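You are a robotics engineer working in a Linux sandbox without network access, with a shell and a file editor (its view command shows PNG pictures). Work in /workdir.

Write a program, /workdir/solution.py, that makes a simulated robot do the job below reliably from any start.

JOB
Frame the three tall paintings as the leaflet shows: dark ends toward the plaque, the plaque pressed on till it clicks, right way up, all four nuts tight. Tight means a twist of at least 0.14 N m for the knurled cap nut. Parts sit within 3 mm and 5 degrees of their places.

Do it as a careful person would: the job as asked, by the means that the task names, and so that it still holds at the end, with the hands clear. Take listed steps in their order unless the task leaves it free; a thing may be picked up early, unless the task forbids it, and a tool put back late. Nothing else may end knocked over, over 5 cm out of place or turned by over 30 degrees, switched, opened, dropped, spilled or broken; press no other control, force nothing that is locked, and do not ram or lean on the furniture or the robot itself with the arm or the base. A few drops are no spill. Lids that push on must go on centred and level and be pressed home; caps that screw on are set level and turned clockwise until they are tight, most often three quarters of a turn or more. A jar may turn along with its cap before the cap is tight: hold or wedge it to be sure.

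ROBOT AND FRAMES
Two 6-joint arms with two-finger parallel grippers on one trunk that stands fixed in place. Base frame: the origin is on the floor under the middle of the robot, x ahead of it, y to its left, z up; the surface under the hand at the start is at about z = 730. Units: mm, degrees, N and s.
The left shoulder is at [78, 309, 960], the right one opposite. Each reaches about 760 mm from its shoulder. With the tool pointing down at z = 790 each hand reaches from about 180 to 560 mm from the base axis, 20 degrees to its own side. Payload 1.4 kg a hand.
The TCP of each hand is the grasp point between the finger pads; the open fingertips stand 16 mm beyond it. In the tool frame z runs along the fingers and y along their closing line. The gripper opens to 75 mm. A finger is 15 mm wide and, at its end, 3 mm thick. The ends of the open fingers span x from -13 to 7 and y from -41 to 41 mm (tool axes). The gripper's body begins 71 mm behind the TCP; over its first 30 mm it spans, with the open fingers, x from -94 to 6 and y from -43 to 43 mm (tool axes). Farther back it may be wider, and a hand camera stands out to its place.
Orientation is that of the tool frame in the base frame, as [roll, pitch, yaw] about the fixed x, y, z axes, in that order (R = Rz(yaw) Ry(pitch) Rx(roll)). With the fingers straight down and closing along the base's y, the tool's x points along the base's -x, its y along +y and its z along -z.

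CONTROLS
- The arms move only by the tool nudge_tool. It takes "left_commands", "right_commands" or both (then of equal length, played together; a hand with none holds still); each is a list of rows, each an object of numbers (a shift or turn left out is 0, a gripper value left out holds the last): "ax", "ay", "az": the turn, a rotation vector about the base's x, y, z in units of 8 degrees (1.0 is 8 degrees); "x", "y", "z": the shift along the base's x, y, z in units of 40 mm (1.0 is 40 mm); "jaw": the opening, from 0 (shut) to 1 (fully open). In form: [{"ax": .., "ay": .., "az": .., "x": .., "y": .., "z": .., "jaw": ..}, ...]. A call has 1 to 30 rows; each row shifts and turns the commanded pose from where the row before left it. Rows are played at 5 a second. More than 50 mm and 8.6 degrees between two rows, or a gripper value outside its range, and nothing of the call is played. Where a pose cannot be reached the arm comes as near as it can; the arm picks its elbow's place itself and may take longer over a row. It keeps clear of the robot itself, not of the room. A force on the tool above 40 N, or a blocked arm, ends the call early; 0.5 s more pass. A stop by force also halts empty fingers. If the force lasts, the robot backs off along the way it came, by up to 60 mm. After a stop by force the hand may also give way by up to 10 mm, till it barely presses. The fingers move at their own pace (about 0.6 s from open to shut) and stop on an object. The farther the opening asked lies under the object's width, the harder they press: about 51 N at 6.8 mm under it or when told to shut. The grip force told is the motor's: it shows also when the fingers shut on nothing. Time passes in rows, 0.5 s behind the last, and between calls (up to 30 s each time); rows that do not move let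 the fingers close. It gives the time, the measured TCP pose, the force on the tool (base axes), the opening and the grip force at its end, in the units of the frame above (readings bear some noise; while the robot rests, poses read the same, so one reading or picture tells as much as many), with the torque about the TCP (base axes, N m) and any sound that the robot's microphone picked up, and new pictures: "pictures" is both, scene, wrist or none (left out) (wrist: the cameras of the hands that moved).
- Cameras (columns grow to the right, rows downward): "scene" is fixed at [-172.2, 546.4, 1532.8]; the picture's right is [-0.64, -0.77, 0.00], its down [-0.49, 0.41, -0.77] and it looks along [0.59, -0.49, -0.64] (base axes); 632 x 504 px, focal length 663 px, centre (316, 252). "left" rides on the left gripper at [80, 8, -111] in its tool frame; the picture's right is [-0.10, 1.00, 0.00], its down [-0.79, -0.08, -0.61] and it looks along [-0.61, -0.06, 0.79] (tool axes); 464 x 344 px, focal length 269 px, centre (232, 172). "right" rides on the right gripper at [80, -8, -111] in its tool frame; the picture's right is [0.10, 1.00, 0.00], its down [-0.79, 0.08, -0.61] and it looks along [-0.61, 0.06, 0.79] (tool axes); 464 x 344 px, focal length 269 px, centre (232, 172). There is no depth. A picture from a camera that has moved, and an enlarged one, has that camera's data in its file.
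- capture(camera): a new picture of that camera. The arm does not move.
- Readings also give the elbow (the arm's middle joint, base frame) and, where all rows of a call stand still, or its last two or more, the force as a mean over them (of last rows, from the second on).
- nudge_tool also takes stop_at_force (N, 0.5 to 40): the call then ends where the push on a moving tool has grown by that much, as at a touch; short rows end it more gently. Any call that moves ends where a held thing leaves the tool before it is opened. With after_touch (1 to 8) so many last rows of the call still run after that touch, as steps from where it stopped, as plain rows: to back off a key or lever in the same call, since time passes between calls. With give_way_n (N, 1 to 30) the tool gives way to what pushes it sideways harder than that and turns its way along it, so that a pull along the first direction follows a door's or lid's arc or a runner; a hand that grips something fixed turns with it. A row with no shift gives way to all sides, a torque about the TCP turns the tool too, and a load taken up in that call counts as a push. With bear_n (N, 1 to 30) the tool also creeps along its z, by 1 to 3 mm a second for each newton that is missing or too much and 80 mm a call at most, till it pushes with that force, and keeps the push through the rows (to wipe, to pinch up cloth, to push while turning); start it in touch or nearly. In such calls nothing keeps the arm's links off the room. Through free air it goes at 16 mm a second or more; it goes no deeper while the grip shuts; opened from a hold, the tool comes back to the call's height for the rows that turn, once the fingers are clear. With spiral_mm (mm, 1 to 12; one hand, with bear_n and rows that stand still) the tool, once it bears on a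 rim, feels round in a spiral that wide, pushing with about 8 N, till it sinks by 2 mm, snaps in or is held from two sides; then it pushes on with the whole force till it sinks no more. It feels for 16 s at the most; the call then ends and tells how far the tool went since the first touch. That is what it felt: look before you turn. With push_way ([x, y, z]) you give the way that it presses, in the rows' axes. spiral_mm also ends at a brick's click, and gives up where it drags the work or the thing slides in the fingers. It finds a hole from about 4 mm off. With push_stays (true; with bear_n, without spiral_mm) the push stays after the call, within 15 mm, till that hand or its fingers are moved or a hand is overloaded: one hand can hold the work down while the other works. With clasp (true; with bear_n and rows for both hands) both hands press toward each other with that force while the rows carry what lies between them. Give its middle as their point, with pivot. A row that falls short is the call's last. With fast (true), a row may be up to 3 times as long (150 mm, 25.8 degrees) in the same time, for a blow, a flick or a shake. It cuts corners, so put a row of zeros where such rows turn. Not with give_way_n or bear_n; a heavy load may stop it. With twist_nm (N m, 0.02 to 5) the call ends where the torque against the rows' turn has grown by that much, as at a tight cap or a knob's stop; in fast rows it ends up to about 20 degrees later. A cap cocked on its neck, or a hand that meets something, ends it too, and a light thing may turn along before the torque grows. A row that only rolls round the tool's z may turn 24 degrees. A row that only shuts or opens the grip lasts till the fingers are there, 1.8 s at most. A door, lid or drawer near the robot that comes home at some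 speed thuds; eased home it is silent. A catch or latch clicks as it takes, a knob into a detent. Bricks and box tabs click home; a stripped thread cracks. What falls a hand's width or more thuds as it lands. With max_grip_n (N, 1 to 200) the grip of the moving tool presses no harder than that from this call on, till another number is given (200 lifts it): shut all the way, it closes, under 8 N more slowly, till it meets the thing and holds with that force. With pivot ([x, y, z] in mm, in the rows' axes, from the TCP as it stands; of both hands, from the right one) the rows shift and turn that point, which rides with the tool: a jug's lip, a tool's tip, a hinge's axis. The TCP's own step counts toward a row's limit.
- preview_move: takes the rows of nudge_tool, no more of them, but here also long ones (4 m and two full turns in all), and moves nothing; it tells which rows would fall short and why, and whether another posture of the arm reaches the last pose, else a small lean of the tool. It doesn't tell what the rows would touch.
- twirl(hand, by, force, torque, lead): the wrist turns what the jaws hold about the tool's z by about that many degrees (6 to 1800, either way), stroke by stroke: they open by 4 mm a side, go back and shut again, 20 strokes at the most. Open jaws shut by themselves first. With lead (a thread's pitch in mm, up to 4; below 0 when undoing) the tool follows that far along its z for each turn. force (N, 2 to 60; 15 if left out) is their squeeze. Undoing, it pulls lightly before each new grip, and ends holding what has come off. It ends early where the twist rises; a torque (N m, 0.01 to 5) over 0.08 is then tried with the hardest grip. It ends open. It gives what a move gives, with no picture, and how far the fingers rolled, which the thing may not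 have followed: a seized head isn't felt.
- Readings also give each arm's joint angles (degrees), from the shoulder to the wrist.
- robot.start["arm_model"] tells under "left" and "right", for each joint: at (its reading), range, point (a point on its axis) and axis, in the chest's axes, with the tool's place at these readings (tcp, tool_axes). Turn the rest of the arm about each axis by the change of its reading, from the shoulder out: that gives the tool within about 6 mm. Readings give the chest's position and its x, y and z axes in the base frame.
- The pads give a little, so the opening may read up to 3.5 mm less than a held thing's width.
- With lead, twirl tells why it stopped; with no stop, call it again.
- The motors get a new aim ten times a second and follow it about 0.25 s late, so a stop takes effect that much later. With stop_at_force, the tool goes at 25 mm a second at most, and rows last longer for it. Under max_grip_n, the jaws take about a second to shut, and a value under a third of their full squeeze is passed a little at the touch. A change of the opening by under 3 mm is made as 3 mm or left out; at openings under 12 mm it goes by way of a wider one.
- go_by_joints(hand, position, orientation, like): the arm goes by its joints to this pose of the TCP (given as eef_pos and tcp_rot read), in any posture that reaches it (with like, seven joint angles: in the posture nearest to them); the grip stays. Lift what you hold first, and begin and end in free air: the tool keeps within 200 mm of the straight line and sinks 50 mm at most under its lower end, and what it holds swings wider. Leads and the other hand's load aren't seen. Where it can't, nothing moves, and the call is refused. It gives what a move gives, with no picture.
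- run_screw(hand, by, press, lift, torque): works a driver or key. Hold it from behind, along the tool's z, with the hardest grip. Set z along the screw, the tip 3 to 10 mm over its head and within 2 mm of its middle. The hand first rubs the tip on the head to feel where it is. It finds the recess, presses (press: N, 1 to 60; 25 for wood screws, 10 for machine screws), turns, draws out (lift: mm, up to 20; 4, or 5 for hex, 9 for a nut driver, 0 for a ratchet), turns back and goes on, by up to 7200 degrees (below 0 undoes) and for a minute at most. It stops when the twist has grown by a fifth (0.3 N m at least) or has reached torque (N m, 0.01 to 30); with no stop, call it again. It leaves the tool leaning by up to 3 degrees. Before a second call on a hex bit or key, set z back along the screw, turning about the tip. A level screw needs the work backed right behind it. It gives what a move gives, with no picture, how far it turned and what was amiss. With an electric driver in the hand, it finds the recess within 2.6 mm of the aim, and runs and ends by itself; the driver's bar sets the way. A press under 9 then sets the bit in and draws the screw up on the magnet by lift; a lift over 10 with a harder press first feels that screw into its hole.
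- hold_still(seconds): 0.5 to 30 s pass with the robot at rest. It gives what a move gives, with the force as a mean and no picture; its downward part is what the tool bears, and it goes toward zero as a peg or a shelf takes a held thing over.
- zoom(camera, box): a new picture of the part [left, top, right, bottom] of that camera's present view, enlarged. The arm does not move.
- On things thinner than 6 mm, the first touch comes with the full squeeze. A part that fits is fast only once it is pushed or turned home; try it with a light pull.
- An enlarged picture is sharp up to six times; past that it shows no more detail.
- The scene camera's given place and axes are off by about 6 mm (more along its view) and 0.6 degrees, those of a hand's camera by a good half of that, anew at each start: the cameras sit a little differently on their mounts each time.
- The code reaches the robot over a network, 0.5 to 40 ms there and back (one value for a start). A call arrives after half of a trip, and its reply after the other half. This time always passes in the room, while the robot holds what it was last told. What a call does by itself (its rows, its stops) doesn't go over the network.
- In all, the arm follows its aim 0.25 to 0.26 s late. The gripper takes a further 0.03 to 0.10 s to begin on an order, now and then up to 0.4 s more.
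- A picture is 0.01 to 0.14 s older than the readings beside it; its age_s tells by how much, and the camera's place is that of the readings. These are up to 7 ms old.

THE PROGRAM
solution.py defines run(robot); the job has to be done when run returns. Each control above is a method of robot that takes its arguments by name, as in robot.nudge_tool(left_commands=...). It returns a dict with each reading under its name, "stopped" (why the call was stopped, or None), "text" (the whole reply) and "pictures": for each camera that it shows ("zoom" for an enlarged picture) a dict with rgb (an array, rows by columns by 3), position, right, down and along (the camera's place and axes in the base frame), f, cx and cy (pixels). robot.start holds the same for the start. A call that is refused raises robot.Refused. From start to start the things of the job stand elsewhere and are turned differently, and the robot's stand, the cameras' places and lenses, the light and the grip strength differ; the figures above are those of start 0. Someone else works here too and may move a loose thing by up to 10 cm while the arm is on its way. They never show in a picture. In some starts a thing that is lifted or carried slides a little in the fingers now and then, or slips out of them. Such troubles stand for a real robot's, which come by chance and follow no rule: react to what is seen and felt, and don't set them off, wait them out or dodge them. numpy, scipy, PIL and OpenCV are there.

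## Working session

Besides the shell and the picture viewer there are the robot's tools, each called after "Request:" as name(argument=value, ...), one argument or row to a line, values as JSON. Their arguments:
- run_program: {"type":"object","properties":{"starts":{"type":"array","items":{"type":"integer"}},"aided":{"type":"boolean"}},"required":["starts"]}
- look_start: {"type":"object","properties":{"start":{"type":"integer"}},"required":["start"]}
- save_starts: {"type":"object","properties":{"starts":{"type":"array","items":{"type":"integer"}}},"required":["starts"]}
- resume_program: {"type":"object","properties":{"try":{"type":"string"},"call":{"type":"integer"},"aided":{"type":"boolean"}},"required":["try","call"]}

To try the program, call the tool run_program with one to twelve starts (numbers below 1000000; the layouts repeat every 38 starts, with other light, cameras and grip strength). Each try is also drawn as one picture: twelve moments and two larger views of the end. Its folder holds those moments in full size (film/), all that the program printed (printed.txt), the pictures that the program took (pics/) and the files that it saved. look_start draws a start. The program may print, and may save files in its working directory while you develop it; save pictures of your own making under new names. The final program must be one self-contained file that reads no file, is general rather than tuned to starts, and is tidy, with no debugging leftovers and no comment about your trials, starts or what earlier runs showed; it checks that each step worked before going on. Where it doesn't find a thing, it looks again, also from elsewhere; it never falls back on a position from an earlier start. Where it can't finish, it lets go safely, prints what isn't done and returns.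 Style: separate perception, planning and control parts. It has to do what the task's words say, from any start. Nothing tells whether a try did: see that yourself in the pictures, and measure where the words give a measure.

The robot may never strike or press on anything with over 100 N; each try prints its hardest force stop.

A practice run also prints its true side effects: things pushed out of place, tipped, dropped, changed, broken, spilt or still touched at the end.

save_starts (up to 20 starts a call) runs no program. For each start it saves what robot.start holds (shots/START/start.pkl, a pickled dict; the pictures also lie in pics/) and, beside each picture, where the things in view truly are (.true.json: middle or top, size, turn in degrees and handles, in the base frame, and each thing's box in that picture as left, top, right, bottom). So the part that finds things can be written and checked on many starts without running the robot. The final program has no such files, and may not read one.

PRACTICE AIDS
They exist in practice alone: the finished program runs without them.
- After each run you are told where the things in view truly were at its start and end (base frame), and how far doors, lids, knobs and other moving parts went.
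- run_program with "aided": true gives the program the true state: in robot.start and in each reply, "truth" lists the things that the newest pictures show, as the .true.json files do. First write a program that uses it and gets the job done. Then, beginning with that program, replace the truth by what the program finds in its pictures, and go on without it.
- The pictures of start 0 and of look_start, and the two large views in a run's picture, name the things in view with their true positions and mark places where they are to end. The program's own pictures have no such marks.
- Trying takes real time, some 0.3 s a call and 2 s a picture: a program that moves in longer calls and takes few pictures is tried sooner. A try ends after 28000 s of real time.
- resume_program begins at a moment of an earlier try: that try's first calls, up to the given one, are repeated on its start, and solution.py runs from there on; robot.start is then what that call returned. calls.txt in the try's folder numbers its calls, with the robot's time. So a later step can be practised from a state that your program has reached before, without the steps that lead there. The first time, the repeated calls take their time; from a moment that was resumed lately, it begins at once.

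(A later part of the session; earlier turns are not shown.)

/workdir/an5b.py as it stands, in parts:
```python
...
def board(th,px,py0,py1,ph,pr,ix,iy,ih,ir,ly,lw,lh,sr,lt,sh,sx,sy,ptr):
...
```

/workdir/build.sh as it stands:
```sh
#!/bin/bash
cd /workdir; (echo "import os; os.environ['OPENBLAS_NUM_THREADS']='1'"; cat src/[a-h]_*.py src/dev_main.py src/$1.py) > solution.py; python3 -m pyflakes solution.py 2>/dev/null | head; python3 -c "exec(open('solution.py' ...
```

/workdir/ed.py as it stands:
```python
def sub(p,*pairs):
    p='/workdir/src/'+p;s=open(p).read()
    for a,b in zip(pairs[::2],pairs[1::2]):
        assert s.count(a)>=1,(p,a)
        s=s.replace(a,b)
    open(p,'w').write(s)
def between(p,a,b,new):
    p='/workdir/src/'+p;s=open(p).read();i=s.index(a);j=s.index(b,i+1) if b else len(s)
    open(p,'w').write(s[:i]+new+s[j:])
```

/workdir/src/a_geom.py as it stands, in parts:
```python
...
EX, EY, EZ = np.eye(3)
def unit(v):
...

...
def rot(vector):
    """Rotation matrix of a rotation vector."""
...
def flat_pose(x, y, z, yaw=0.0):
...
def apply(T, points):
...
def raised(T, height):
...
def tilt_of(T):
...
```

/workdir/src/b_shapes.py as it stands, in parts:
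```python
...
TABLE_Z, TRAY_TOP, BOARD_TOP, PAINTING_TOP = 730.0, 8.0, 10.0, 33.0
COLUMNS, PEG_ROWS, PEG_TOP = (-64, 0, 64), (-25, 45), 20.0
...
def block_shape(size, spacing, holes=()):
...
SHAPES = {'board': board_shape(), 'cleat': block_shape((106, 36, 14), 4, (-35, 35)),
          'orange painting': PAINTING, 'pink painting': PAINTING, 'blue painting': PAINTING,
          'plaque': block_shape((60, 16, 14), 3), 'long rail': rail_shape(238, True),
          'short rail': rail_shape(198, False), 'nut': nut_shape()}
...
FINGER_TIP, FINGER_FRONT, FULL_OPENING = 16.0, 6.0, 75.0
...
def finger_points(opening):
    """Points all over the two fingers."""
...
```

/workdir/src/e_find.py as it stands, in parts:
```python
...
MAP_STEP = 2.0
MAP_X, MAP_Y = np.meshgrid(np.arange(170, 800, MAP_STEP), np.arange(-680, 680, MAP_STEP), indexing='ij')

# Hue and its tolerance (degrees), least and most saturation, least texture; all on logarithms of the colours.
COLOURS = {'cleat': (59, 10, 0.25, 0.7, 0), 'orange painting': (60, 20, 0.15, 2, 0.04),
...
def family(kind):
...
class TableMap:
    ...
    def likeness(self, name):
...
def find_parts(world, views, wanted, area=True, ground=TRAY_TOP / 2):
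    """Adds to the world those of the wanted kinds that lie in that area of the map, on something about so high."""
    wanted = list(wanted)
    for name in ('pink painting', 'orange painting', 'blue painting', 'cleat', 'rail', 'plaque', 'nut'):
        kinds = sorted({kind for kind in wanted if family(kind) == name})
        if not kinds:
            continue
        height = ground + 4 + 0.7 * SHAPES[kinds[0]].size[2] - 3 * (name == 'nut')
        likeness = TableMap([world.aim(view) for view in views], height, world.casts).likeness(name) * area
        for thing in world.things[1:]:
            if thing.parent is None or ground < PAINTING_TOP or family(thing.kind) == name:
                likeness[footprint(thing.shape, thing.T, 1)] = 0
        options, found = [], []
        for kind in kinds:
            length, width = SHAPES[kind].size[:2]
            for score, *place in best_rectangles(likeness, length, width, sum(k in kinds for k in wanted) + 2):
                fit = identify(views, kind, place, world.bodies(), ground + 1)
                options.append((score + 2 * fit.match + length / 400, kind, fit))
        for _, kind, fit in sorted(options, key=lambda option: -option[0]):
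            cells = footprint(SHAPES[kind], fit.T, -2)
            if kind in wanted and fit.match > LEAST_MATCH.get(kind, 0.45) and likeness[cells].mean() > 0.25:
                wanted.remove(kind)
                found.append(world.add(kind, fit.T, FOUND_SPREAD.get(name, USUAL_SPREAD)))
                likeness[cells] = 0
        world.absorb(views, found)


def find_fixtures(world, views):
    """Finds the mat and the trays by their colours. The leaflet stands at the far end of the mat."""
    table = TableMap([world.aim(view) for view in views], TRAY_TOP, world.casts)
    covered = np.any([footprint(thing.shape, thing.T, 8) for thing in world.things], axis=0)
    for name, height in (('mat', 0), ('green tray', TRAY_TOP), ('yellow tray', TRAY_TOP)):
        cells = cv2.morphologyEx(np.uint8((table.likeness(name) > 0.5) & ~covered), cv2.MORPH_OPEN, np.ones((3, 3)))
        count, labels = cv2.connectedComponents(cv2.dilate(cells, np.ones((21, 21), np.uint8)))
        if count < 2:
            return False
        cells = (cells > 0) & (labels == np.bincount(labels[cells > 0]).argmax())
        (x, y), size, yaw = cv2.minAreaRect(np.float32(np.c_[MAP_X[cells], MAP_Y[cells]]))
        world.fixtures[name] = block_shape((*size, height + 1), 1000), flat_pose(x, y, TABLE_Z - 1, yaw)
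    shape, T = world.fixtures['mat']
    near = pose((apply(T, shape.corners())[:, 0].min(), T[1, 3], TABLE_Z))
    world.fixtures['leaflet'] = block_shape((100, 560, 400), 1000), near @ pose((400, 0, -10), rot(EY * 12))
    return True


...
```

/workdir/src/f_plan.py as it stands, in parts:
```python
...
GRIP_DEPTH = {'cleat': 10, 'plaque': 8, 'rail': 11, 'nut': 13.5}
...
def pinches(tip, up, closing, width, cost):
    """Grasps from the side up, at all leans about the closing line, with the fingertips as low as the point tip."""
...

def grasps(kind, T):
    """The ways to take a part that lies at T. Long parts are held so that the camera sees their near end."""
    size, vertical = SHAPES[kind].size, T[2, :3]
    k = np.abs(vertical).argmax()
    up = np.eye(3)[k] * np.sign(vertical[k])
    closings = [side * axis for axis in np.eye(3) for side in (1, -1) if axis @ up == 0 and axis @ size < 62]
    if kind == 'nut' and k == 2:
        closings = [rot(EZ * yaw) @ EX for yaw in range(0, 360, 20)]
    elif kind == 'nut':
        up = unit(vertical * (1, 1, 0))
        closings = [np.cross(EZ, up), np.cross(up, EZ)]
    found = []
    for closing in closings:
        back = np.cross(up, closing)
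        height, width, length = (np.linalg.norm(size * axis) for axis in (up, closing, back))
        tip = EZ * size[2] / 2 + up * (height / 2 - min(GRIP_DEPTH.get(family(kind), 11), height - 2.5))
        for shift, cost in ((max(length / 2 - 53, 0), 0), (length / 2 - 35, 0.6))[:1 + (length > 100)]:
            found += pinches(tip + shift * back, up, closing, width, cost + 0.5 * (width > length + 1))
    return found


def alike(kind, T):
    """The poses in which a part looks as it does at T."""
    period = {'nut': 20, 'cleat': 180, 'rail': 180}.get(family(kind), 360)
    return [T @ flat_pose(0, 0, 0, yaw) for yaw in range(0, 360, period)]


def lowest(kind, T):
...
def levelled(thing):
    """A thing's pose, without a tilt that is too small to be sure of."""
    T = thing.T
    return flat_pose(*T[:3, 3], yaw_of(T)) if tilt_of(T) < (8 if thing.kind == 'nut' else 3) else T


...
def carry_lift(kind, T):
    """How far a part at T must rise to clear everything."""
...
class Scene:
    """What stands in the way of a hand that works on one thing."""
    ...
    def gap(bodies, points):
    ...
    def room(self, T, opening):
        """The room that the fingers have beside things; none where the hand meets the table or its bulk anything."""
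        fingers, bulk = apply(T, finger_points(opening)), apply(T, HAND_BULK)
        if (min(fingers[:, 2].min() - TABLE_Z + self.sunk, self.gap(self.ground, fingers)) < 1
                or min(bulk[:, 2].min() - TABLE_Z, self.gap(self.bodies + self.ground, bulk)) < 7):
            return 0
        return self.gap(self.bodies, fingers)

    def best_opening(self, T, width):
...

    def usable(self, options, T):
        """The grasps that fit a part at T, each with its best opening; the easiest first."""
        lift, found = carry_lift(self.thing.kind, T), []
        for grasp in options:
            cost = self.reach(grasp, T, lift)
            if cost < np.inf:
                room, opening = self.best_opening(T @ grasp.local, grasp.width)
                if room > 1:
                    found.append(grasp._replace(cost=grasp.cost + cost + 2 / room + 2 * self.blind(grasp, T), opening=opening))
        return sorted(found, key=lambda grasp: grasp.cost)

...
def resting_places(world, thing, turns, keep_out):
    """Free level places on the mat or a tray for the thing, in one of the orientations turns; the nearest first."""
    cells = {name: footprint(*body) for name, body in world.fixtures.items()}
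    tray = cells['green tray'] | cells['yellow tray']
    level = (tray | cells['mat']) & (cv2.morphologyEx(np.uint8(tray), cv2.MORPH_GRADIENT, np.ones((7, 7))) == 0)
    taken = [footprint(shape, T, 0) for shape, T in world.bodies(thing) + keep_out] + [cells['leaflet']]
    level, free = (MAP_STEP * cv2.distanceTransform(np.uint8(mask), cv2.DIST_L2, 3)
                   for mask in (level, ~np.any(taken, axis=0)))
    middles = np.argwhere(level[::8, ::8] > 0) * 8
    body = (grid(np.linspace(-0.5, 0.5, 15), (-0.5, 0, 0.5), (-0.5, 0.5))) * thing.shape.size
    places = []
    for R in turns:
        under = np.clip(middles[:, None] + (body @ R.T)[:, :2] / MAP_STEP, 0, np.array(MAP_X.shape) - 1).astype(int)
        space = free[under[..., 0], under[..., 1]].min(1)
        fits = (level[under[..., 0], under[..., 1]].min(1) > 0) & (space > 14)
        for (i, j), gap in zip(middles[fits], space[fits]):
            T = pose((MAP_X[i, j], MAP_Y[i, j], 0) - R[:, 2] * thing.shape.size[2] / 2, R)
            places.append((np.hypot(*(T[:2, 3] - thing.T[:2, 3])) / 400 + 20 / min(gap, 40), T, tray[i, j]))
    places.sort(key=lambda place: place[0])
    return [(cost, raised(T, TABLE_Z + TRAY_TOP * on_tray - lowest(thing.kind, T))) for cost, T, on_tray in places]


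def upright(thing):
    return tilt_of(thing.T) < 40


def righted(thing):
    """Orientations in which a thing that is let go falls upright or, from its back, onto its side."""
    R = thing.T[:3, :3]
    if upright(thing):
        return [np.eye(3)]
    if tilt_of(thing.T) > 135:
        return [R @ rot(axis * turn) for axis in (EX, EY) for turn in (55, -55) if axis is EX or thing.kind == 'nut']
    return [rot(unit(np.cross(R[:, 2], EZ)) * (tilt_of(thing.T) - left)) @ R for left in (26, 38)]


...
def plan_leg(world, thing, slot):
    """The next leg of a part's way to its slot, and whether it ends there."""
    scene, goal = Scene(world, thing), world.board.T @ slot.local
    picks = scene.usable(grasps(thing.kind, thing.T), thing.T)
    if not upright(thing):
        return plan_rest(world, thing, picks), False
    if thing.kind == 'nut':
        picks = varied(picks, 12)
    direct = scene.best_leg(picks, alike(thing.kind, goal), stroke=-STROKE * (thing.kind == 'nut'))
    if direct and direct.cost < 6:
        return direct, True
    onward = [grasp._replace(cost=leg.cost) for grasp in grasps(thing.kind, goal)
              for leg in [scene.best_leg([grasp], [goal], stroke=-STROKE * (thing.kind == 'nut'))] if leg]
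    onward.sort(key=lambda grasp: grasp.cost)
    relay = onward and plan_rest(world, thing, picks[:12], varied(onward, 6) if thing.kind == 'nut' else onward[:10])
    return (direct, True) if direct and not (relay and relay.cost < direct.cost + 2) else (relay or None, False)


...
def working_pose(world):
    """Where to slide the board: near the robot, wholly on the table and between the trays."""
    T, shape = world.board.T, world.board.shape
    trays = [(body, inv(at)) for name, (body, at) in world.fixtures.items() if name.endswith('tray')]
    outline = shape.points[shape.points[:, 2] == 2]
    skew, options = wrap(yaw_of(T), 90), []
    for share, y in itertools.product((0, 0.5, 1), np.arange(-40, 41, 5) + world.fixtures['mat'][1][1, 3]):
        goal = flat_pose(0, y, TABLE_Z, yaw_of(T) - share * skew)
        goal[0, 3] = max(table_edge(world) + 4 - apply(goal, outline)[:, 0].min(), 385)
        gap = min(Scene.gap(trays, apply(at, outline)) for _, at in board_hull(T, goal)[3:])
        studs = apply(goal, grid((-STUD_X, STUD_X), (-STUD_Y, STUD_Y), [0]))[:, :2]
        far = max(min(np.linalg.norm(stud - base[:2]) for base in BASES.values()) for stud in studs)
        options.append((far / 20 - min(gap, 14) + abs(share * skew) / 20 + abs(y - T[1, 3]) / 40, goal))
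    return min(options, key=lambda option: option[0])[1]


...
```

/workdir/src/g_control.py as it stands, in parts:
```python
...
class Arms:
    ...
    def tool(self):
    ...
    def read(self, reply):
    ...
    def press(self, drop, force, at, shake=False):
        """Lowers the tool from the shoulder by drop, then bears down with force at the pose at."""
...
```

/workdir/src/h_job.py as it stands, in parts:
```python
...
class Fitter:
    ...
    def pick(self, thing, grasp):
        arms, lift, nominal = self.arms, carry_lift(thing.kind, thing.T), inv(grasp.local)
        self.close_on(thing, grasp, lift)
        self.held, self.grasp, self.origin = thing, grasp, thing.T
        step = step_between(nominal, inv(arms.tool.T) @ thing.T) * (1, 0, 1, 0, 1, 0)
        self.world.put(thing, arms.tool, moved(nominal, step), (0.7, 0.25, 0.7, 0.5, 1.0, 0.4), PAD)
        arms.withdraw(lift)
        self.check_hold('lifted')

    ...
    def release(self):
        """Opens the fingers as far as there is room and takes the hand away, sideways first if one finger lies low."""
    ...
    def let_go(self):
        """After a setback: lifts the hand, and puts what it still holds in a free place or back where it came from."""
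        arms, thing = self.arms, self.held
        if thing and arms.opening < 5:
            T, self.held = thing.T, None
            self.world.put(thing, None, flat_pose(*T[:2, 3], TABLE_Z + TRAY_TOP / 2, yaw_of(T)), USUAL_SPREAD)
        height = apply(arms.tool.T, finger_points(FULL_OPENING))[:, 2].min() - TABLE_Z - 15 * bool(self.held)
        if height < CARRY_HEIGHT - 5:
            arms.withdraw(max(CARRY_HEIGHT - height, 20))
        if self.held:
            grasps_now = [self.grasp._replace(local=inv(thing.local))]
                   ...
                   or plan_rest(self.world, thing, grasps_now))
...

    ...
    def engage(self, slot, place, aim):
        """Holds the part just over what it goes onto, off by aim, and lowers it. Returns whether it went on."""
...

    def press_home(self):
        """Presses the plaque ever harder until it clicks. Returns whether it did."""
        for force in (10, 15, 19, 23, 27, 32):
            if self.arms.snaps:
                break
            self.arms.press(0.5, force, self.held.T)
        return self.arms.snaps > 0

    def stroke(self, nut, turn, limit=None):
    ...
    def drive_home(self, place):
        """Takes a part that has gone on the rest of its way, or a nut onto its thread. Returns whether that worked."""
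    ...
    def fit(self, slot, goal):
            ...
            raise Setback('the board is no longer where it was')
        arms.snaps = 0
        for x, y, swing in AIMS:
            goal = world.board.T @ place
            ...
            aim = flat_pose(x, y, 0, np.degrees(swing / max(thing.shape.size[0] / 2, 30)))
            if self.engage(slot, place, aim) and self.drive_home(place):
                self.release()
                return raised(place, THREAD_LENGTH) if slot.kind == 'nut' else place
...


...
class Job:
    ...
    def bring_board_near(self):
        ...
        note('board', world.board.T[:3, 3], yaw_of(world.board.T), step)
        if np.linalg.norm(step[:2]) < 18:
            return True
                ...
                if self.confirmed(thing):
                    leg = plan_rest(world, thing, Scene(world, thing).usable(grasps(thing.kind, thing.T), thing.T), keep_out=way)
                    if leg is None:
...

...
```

```bash
cd /workdir && python3 - <<'E'
from ed import *
sub('e_find.py',"world.fixtures[name] = block_shape((*size, height + 1), 1000)","world.fixtures[name] = block_shape((*np.subtract(size, height), height + 1), 1000)",
"indexing='ij')\n","indexing='ij')\nIN_REACH = np.hypot(MAP_X - 60, np.abs(MAP_Y) - 300) < 650\n",".likeness(name) * area",".likeness(name) * (area & IN_REACH)")
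sub('f_plan.py','''        if (min(fingers[:, 2].min() - TABLE_Z + self.sunk, self.gap(self.ground, fingers)) < 1
                or min(bulk[:, 2].min() - TABLE_Z, self.gap(self.bodies + self.ground, bulk)) < 7):
            return 0
        return self.gap(self.bodies, fingers)
''','''        below = min(fingers[:, 2].min() - TABLE_Z + self.sunk, self.gap(self.ground, fingers))
        if below < 1 or min(bulk[:, 2].min() - TABLE_Z, self.gap(self.bodies + self.ground, bulk)) < 7:
            return 0
        return min(self.gap(self.bodies, fingers), 3 * below)
''',"cv2.MORPH_GRADIENT, np.ones((7, 7))","cv2.MORPH_GRADIENT, np.ones((9, 9))",
"far / 20 - min(gap, 14) +","far / 20 + max(280 - studs[:, 0].min(), 0) / 6 - min(gap, 17) +",
'''    places.sort(key=lambda place: place[0])
    return [(cost, raised(T, TABLE_Z + TRAY_TOP * on_tray - lowest(thing.kind, T))) for cost, T, on_tray in places]
''','''    places = [(cost, raised(T, TABLE_Z + TRAY_TOP * on_tray - lowest(thing.kind, T))) for cost, T, on_tray in places]
    if upright(thing) and sum(t.kind.endswith('painting') and t.parent is world.board for t in world.things) == 3:
        spots = [world.board.T @ flat_pose(x, 10, PAINTING_TOP, yaw) for x in COLUMNS for yaw in (0, 90, 180, 270)
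                 if x == 0 or thing.kind == 'nut']
        places += [(3.0, T) for T in spots]
    return sorted(places, key=lambda place: place[0])
''','''"""Free level places on the mat or a tray for the thing, in one of the orientations turns; the nearest first."""''',
'''"""Free level places for the thing, turned in one of these ways: on the mat, a tray or, failing these, the paintings."""''')
between('f_plan.py','def grasps(','def alike','''def grasps(kind, T):
    """The ways to take a part that lies at T. Long parts are held so that the camera sees their near end."""
    size, vertical = SHAPES[kind].size, T[2, :3]
    k = np.abs(vertical).argmax()
    up = np.eye(3)[k] * np.sign(vertical[k])
    closings = [side * axis for axis in np.eye(3) for side in (1, -1) if axis @ up == 0 and axis @ size < 62]
    if kind == 'nut' and k == 2:
        up, closings = vertical, [T[:3, :3].T @ rot(EZ * yaw) @ EX for yaw in range(0, 360, 20)]
    elif kind == 'nut':
        up = unit(vertical * (1, 1, 0))
        closings = [np.cross(EZ, up), np.cross(up, EZ)]
    found = []
    for closing in closings:
        back = np.cross(up, closing)
        height, width, length = (np.linalg.norm(size * axis) for axis in (up, closing, back))
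        tip = EZ * size[2] / 2 + up * (height / 2 - min(GRIP_DEPTH.get(family(kind), 11), height - 2.5))
        # A nut that leans along the closing line is set upright by the squeeze.
        awkward = 4 * abs(back[2]) if kind == 'nut' and k == 2 else 0.5 * (width > length + 1)
        for shift, cost in ((max(length / 2 - 53, 0), 0), (length / 2 - 35, 0.6))[:1 + (length > 100)]:
            found += pinches(tip + shift * back, up, closing, width, cost + awkward)
    return found


''')
sub('f_plan.py','''    picks = scene.usable(grasps(thing.kind, thing.T), thing.T)
''','''    picks = scene.picks()
''','''    def usable(self, options, T):
        """The grasps that fit a part at T, each with its best opening; the easiest first."""
        lift, found = carry_lift(self.thing.kind, T), []
        for grasp in options:
''','''    def picks(self):
        """The grasps that fit the thing where it lies, each with its best opening; the easiest first."""
        T, found = levelled(self.thing), []
        lift = carry_lift(self.thing.kind, T)
        for grasp in grasps(self.thing.kind, T):
''')
sub('h_job.py',"Scene(world, thing).usable(grasps(thing.kind, thing.T), thing.T)","Scene(world, thing).picks()","if np.linalg.norm(step[:2]) < 18:","if np.linalg.norm(step[:2]) < 18 and abs(step[5]) < 9:")
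E
grep -n "nominal" src/h_job.py
```

```text
202:        arms, lift, nominal = self.arms, carry_lift(thing.kind, thing.T), inv(grasp.local)
205:        step = step_between(nominal, inv(arms.tool.T) @ thing.T) * (1, 0, 1, 0, 1, 0)
206:        self.world.put(thing, arms.tool, moved(nominal, step), (0.7, 0.25, 0.7, 0.5, 1.0, 0.4), PAD)
```

```bash
cd /workdir && python3 - <<'E'
from ed import *
sub('f_plan.py','''    if kind == 'nut' and k == 2:
        up, closings = vertical, [T[:3, :3].T @ rot(EZ * yaw) @ EX for yaw in range(0, 360, 20)]
    elif kind == 'nut':
        up = unit(vertical * (1, 1, 0))
        closings = [np.cross(EZ, up), np.cross(up, EZ)]
''','''    if kind == 'nut' and abs(vertical[2]) > 0.98:
        closings = [rot(EZ * yaw) @ EX for yaw in range(0, 360, 20)]
    elif kind == 'nut':
        up, closings = vertical, [side * unit(np.cross(EZ, vertical)) for side in (1, -1)]
''','''        # A nut that leans along the closing line is set upright by the squeeze.
        awkward = 4 * abs(back[2]) if kind == 'nut' and k == 2 else 0.5 * (width > length + 1)
''','',"cost + awkward)","cost + 0.5 * (width > length + 4))",
"(8 if thing.kind == 'nut' else 3)","(12 if thing.kind == 'nut' else 3)",
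"    return tilt_of(thing.T) < 40\n","    return tilt_of(thing.T) < (12 if thing.kind == 'nut' else 40)\n",
"for left in (26, 38)]","for left in (0, 26, 38)]")
E
(python3 an21.py 14 29 19 34 >/dev/null; python3 an26.py 19 34 14 29 >/tmp/a.txt) & (python3 an21.py 0 1 32 9 >/dev/null; python3 an26.py 0 1 32 9 > /tmp/b.txt); wait; cat /tmp/a.txt /tmp/b.txt | sed 's/cl:.*pl://'
```

```text
19 board [ 378. -126.] 26 -> [ 385. -140.] 0 ('r', 0, 0.0) | r-8 lo:l0 lo:l0>r0 sh:r-8 sh:l-8 nu:r-16 S ('l', -24, 100) nu:r0 S ('r', 0, 190) nu:l50(4)>l0 S ('l', 0, 190) nu:r0 S ('r', -32, 180) t 7
34 board [572. -71.] -86 -> [437. -70.] -86 ('r', -16, 0.4) | r0 lo:l-24 lo:l0>l0 sh:l-8(4)>r-8 sh:l0 nu:r-32(4) S ('r', -8, 190) nu:l0 S ('l', 0, 190) nu:l-16 S ('l', -16, 180) nu:l-24 S ('r', 0, 190) t 7
14 board [551. -37.] -87 -> [435. -34.] -87 ('r', -16, 0.4) | r0 lo:l-16 lo:l0 sh:l0>l-32 sh:l0 nu:l0>r-16 S ('r', -8, 190) nu:l0 S ('l', -8, 190) nu:l-16 S ('l', -8, 190) nu:l-16 S ('r', -8, 190) t 9
29 board [393.   8.] -169 -> [385.   4.] -180 ('l', 0, 0.0) | r-8 lo:l-8 lo:l0 sh:l0 sh:l-8 nu:l0 S ('r', 0, 190) nu:l-8 S ('l', 0, 190) nu:l-32 S ('r', -8, 190) nu:l0 S ('r', 0, 190) t 6
0 board [ 431. -135.] -97 -> [ 385. -152.] -97 ('r', 0, 0.0) | r20(6) lo:l-32(4) lo:l0 sh:r-16 sh:l0 nu:r-24 S ('r', 0, 190) nu:l0 S ('l', 0, 190) nu:r-16 S ('r', -8, 190) nu:FAIL [285. 127. 739.] S ('r', 0, 190) t 6
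1 board [408.  31.] -14 -> [385.  28.] 0 ('r', 0, 0.0) | r-8 lo:l0 lo:l0 sh:l-8 sh:l0 nu:l-8 S ('l', 0, 190) nu:l0 S ('l', 0, 190) nu:l0 S ('l', 0, 190) nu:l-24 S ('r', -8, 190) t 6
32 board [507.  66.] 180 -> [396.  50.] 180 ('l', 0, 0.0) | r-16 lo:l0 lo:l-8 sh:l0 sh:l-8 nu:l0 S ('r', 0, 190) nu:l-8 S ('l', 0, 190) nu:l-24 S ('r', -8, 190) nu:l-27>l0 S ('l', 0, 190) t 7
9 board [ 478. -116.] 175 -> [ 388. -130.] 180 ('r', -8, 0.0) | r0 lo:l-8>r-8 lo:l0>l-32(5)>l0 sh:l0 sh:l-32 nu:r0 S ('r', 0, 190) nu:l-24 S ('r', -8, 190) nu:l-16>r-8 S ('r', -8, 190) nu:l0 S ('r', 0, 190) t 12
```

```bash
cd /workdir && python3 - <<'E'
from ed import *
sub('h_job.py',"            if self.engage(slot, place, aim) and self.drive_home(place):\n","            if self.engage(slot, place, aim) and self.drive_home(place) or self.clicked():\n",
'''    def press_home(self):''','''    def clicked(self):
        return self.held.kind == 'plaque' and self.arms.snaps > 0

    def press_home(self):''',
'''            if self.arms.snaps:
                break
            self.arms.press(0.5, force, self.held.T)
        return self.arms.snaps > 0
''','''            if not self.clicked():
                self.arms.press(0.5, force, self.held.T)
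        return self.clicked()
''',"        arms.snaps = 0\n","",
"        self.held, self.grasp, self.origin = thing, grasp, thing.T\n","        self.held, self.grasp, self.origin, arms.snaps = thing, grasp, thing.T, 0\n",
'''        height = apply(arms.tool.T, finger_points(FULL_OPENING))[:, 2].min()''','''        elif thing and self.clicked():
            self.release()
        height = apply(arms.tool.T, finger_points(FULL_OPENING))[:, 2].min()''')
E
./build.sh exp13; cat > sm.py <<'E'
# summary of a run's notes
import sys,glob,re
for d in sorted(glob.glob(f'/workdir/runs/{sys.argv[1]}_start*'),key=lambda d:int(d.split('start')[1])):
    try:L=open(d+'/notes.txt').read().split('\n')
    except: print(d,'no notes');continue
    out=[];k=0
    for l in L:
        m=re.match(r'\[(\d+)\] (.*)',l)
        if not m:
            if re.match(r'\w*(Error|Exception)',l):out.append('\n   CRASH '+l)
            continue
        n,t=m.groups()
        if t.startswith('====='):
            w=t.split();out.append(' '+w[1][:2]+('' if 'True' in t else '>'))
        elif t=='RETRY':out.append('r')
        elif t.startswith('stroke '):k+=1
        elif t.startswith('CHECKPOINT tight'):out.append(str(k));k=0
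        elif t.startswith('CHECKPOINT stock'):out.append('')
        elif t.startswith('stock') and t!='stock True 16':out.append(t)
        elif t.startswith('SETBACK'):out.append(f'[{n}:'+t[8:].replace('the ','')+']')
        elif t.startswith(('GAVE','ALL DONE','REFUSED','board lost','found')):out.append(f' <{n}:{t[:40]}>')
        elif t.startswith('!!') and 'zoom' not in t and 'snap' not in t:out.append(f' <{n}:{t[3:70]}>')
    print(d.split('start')[1]+':',''.join(out))
E
```

```text
(no output)
```

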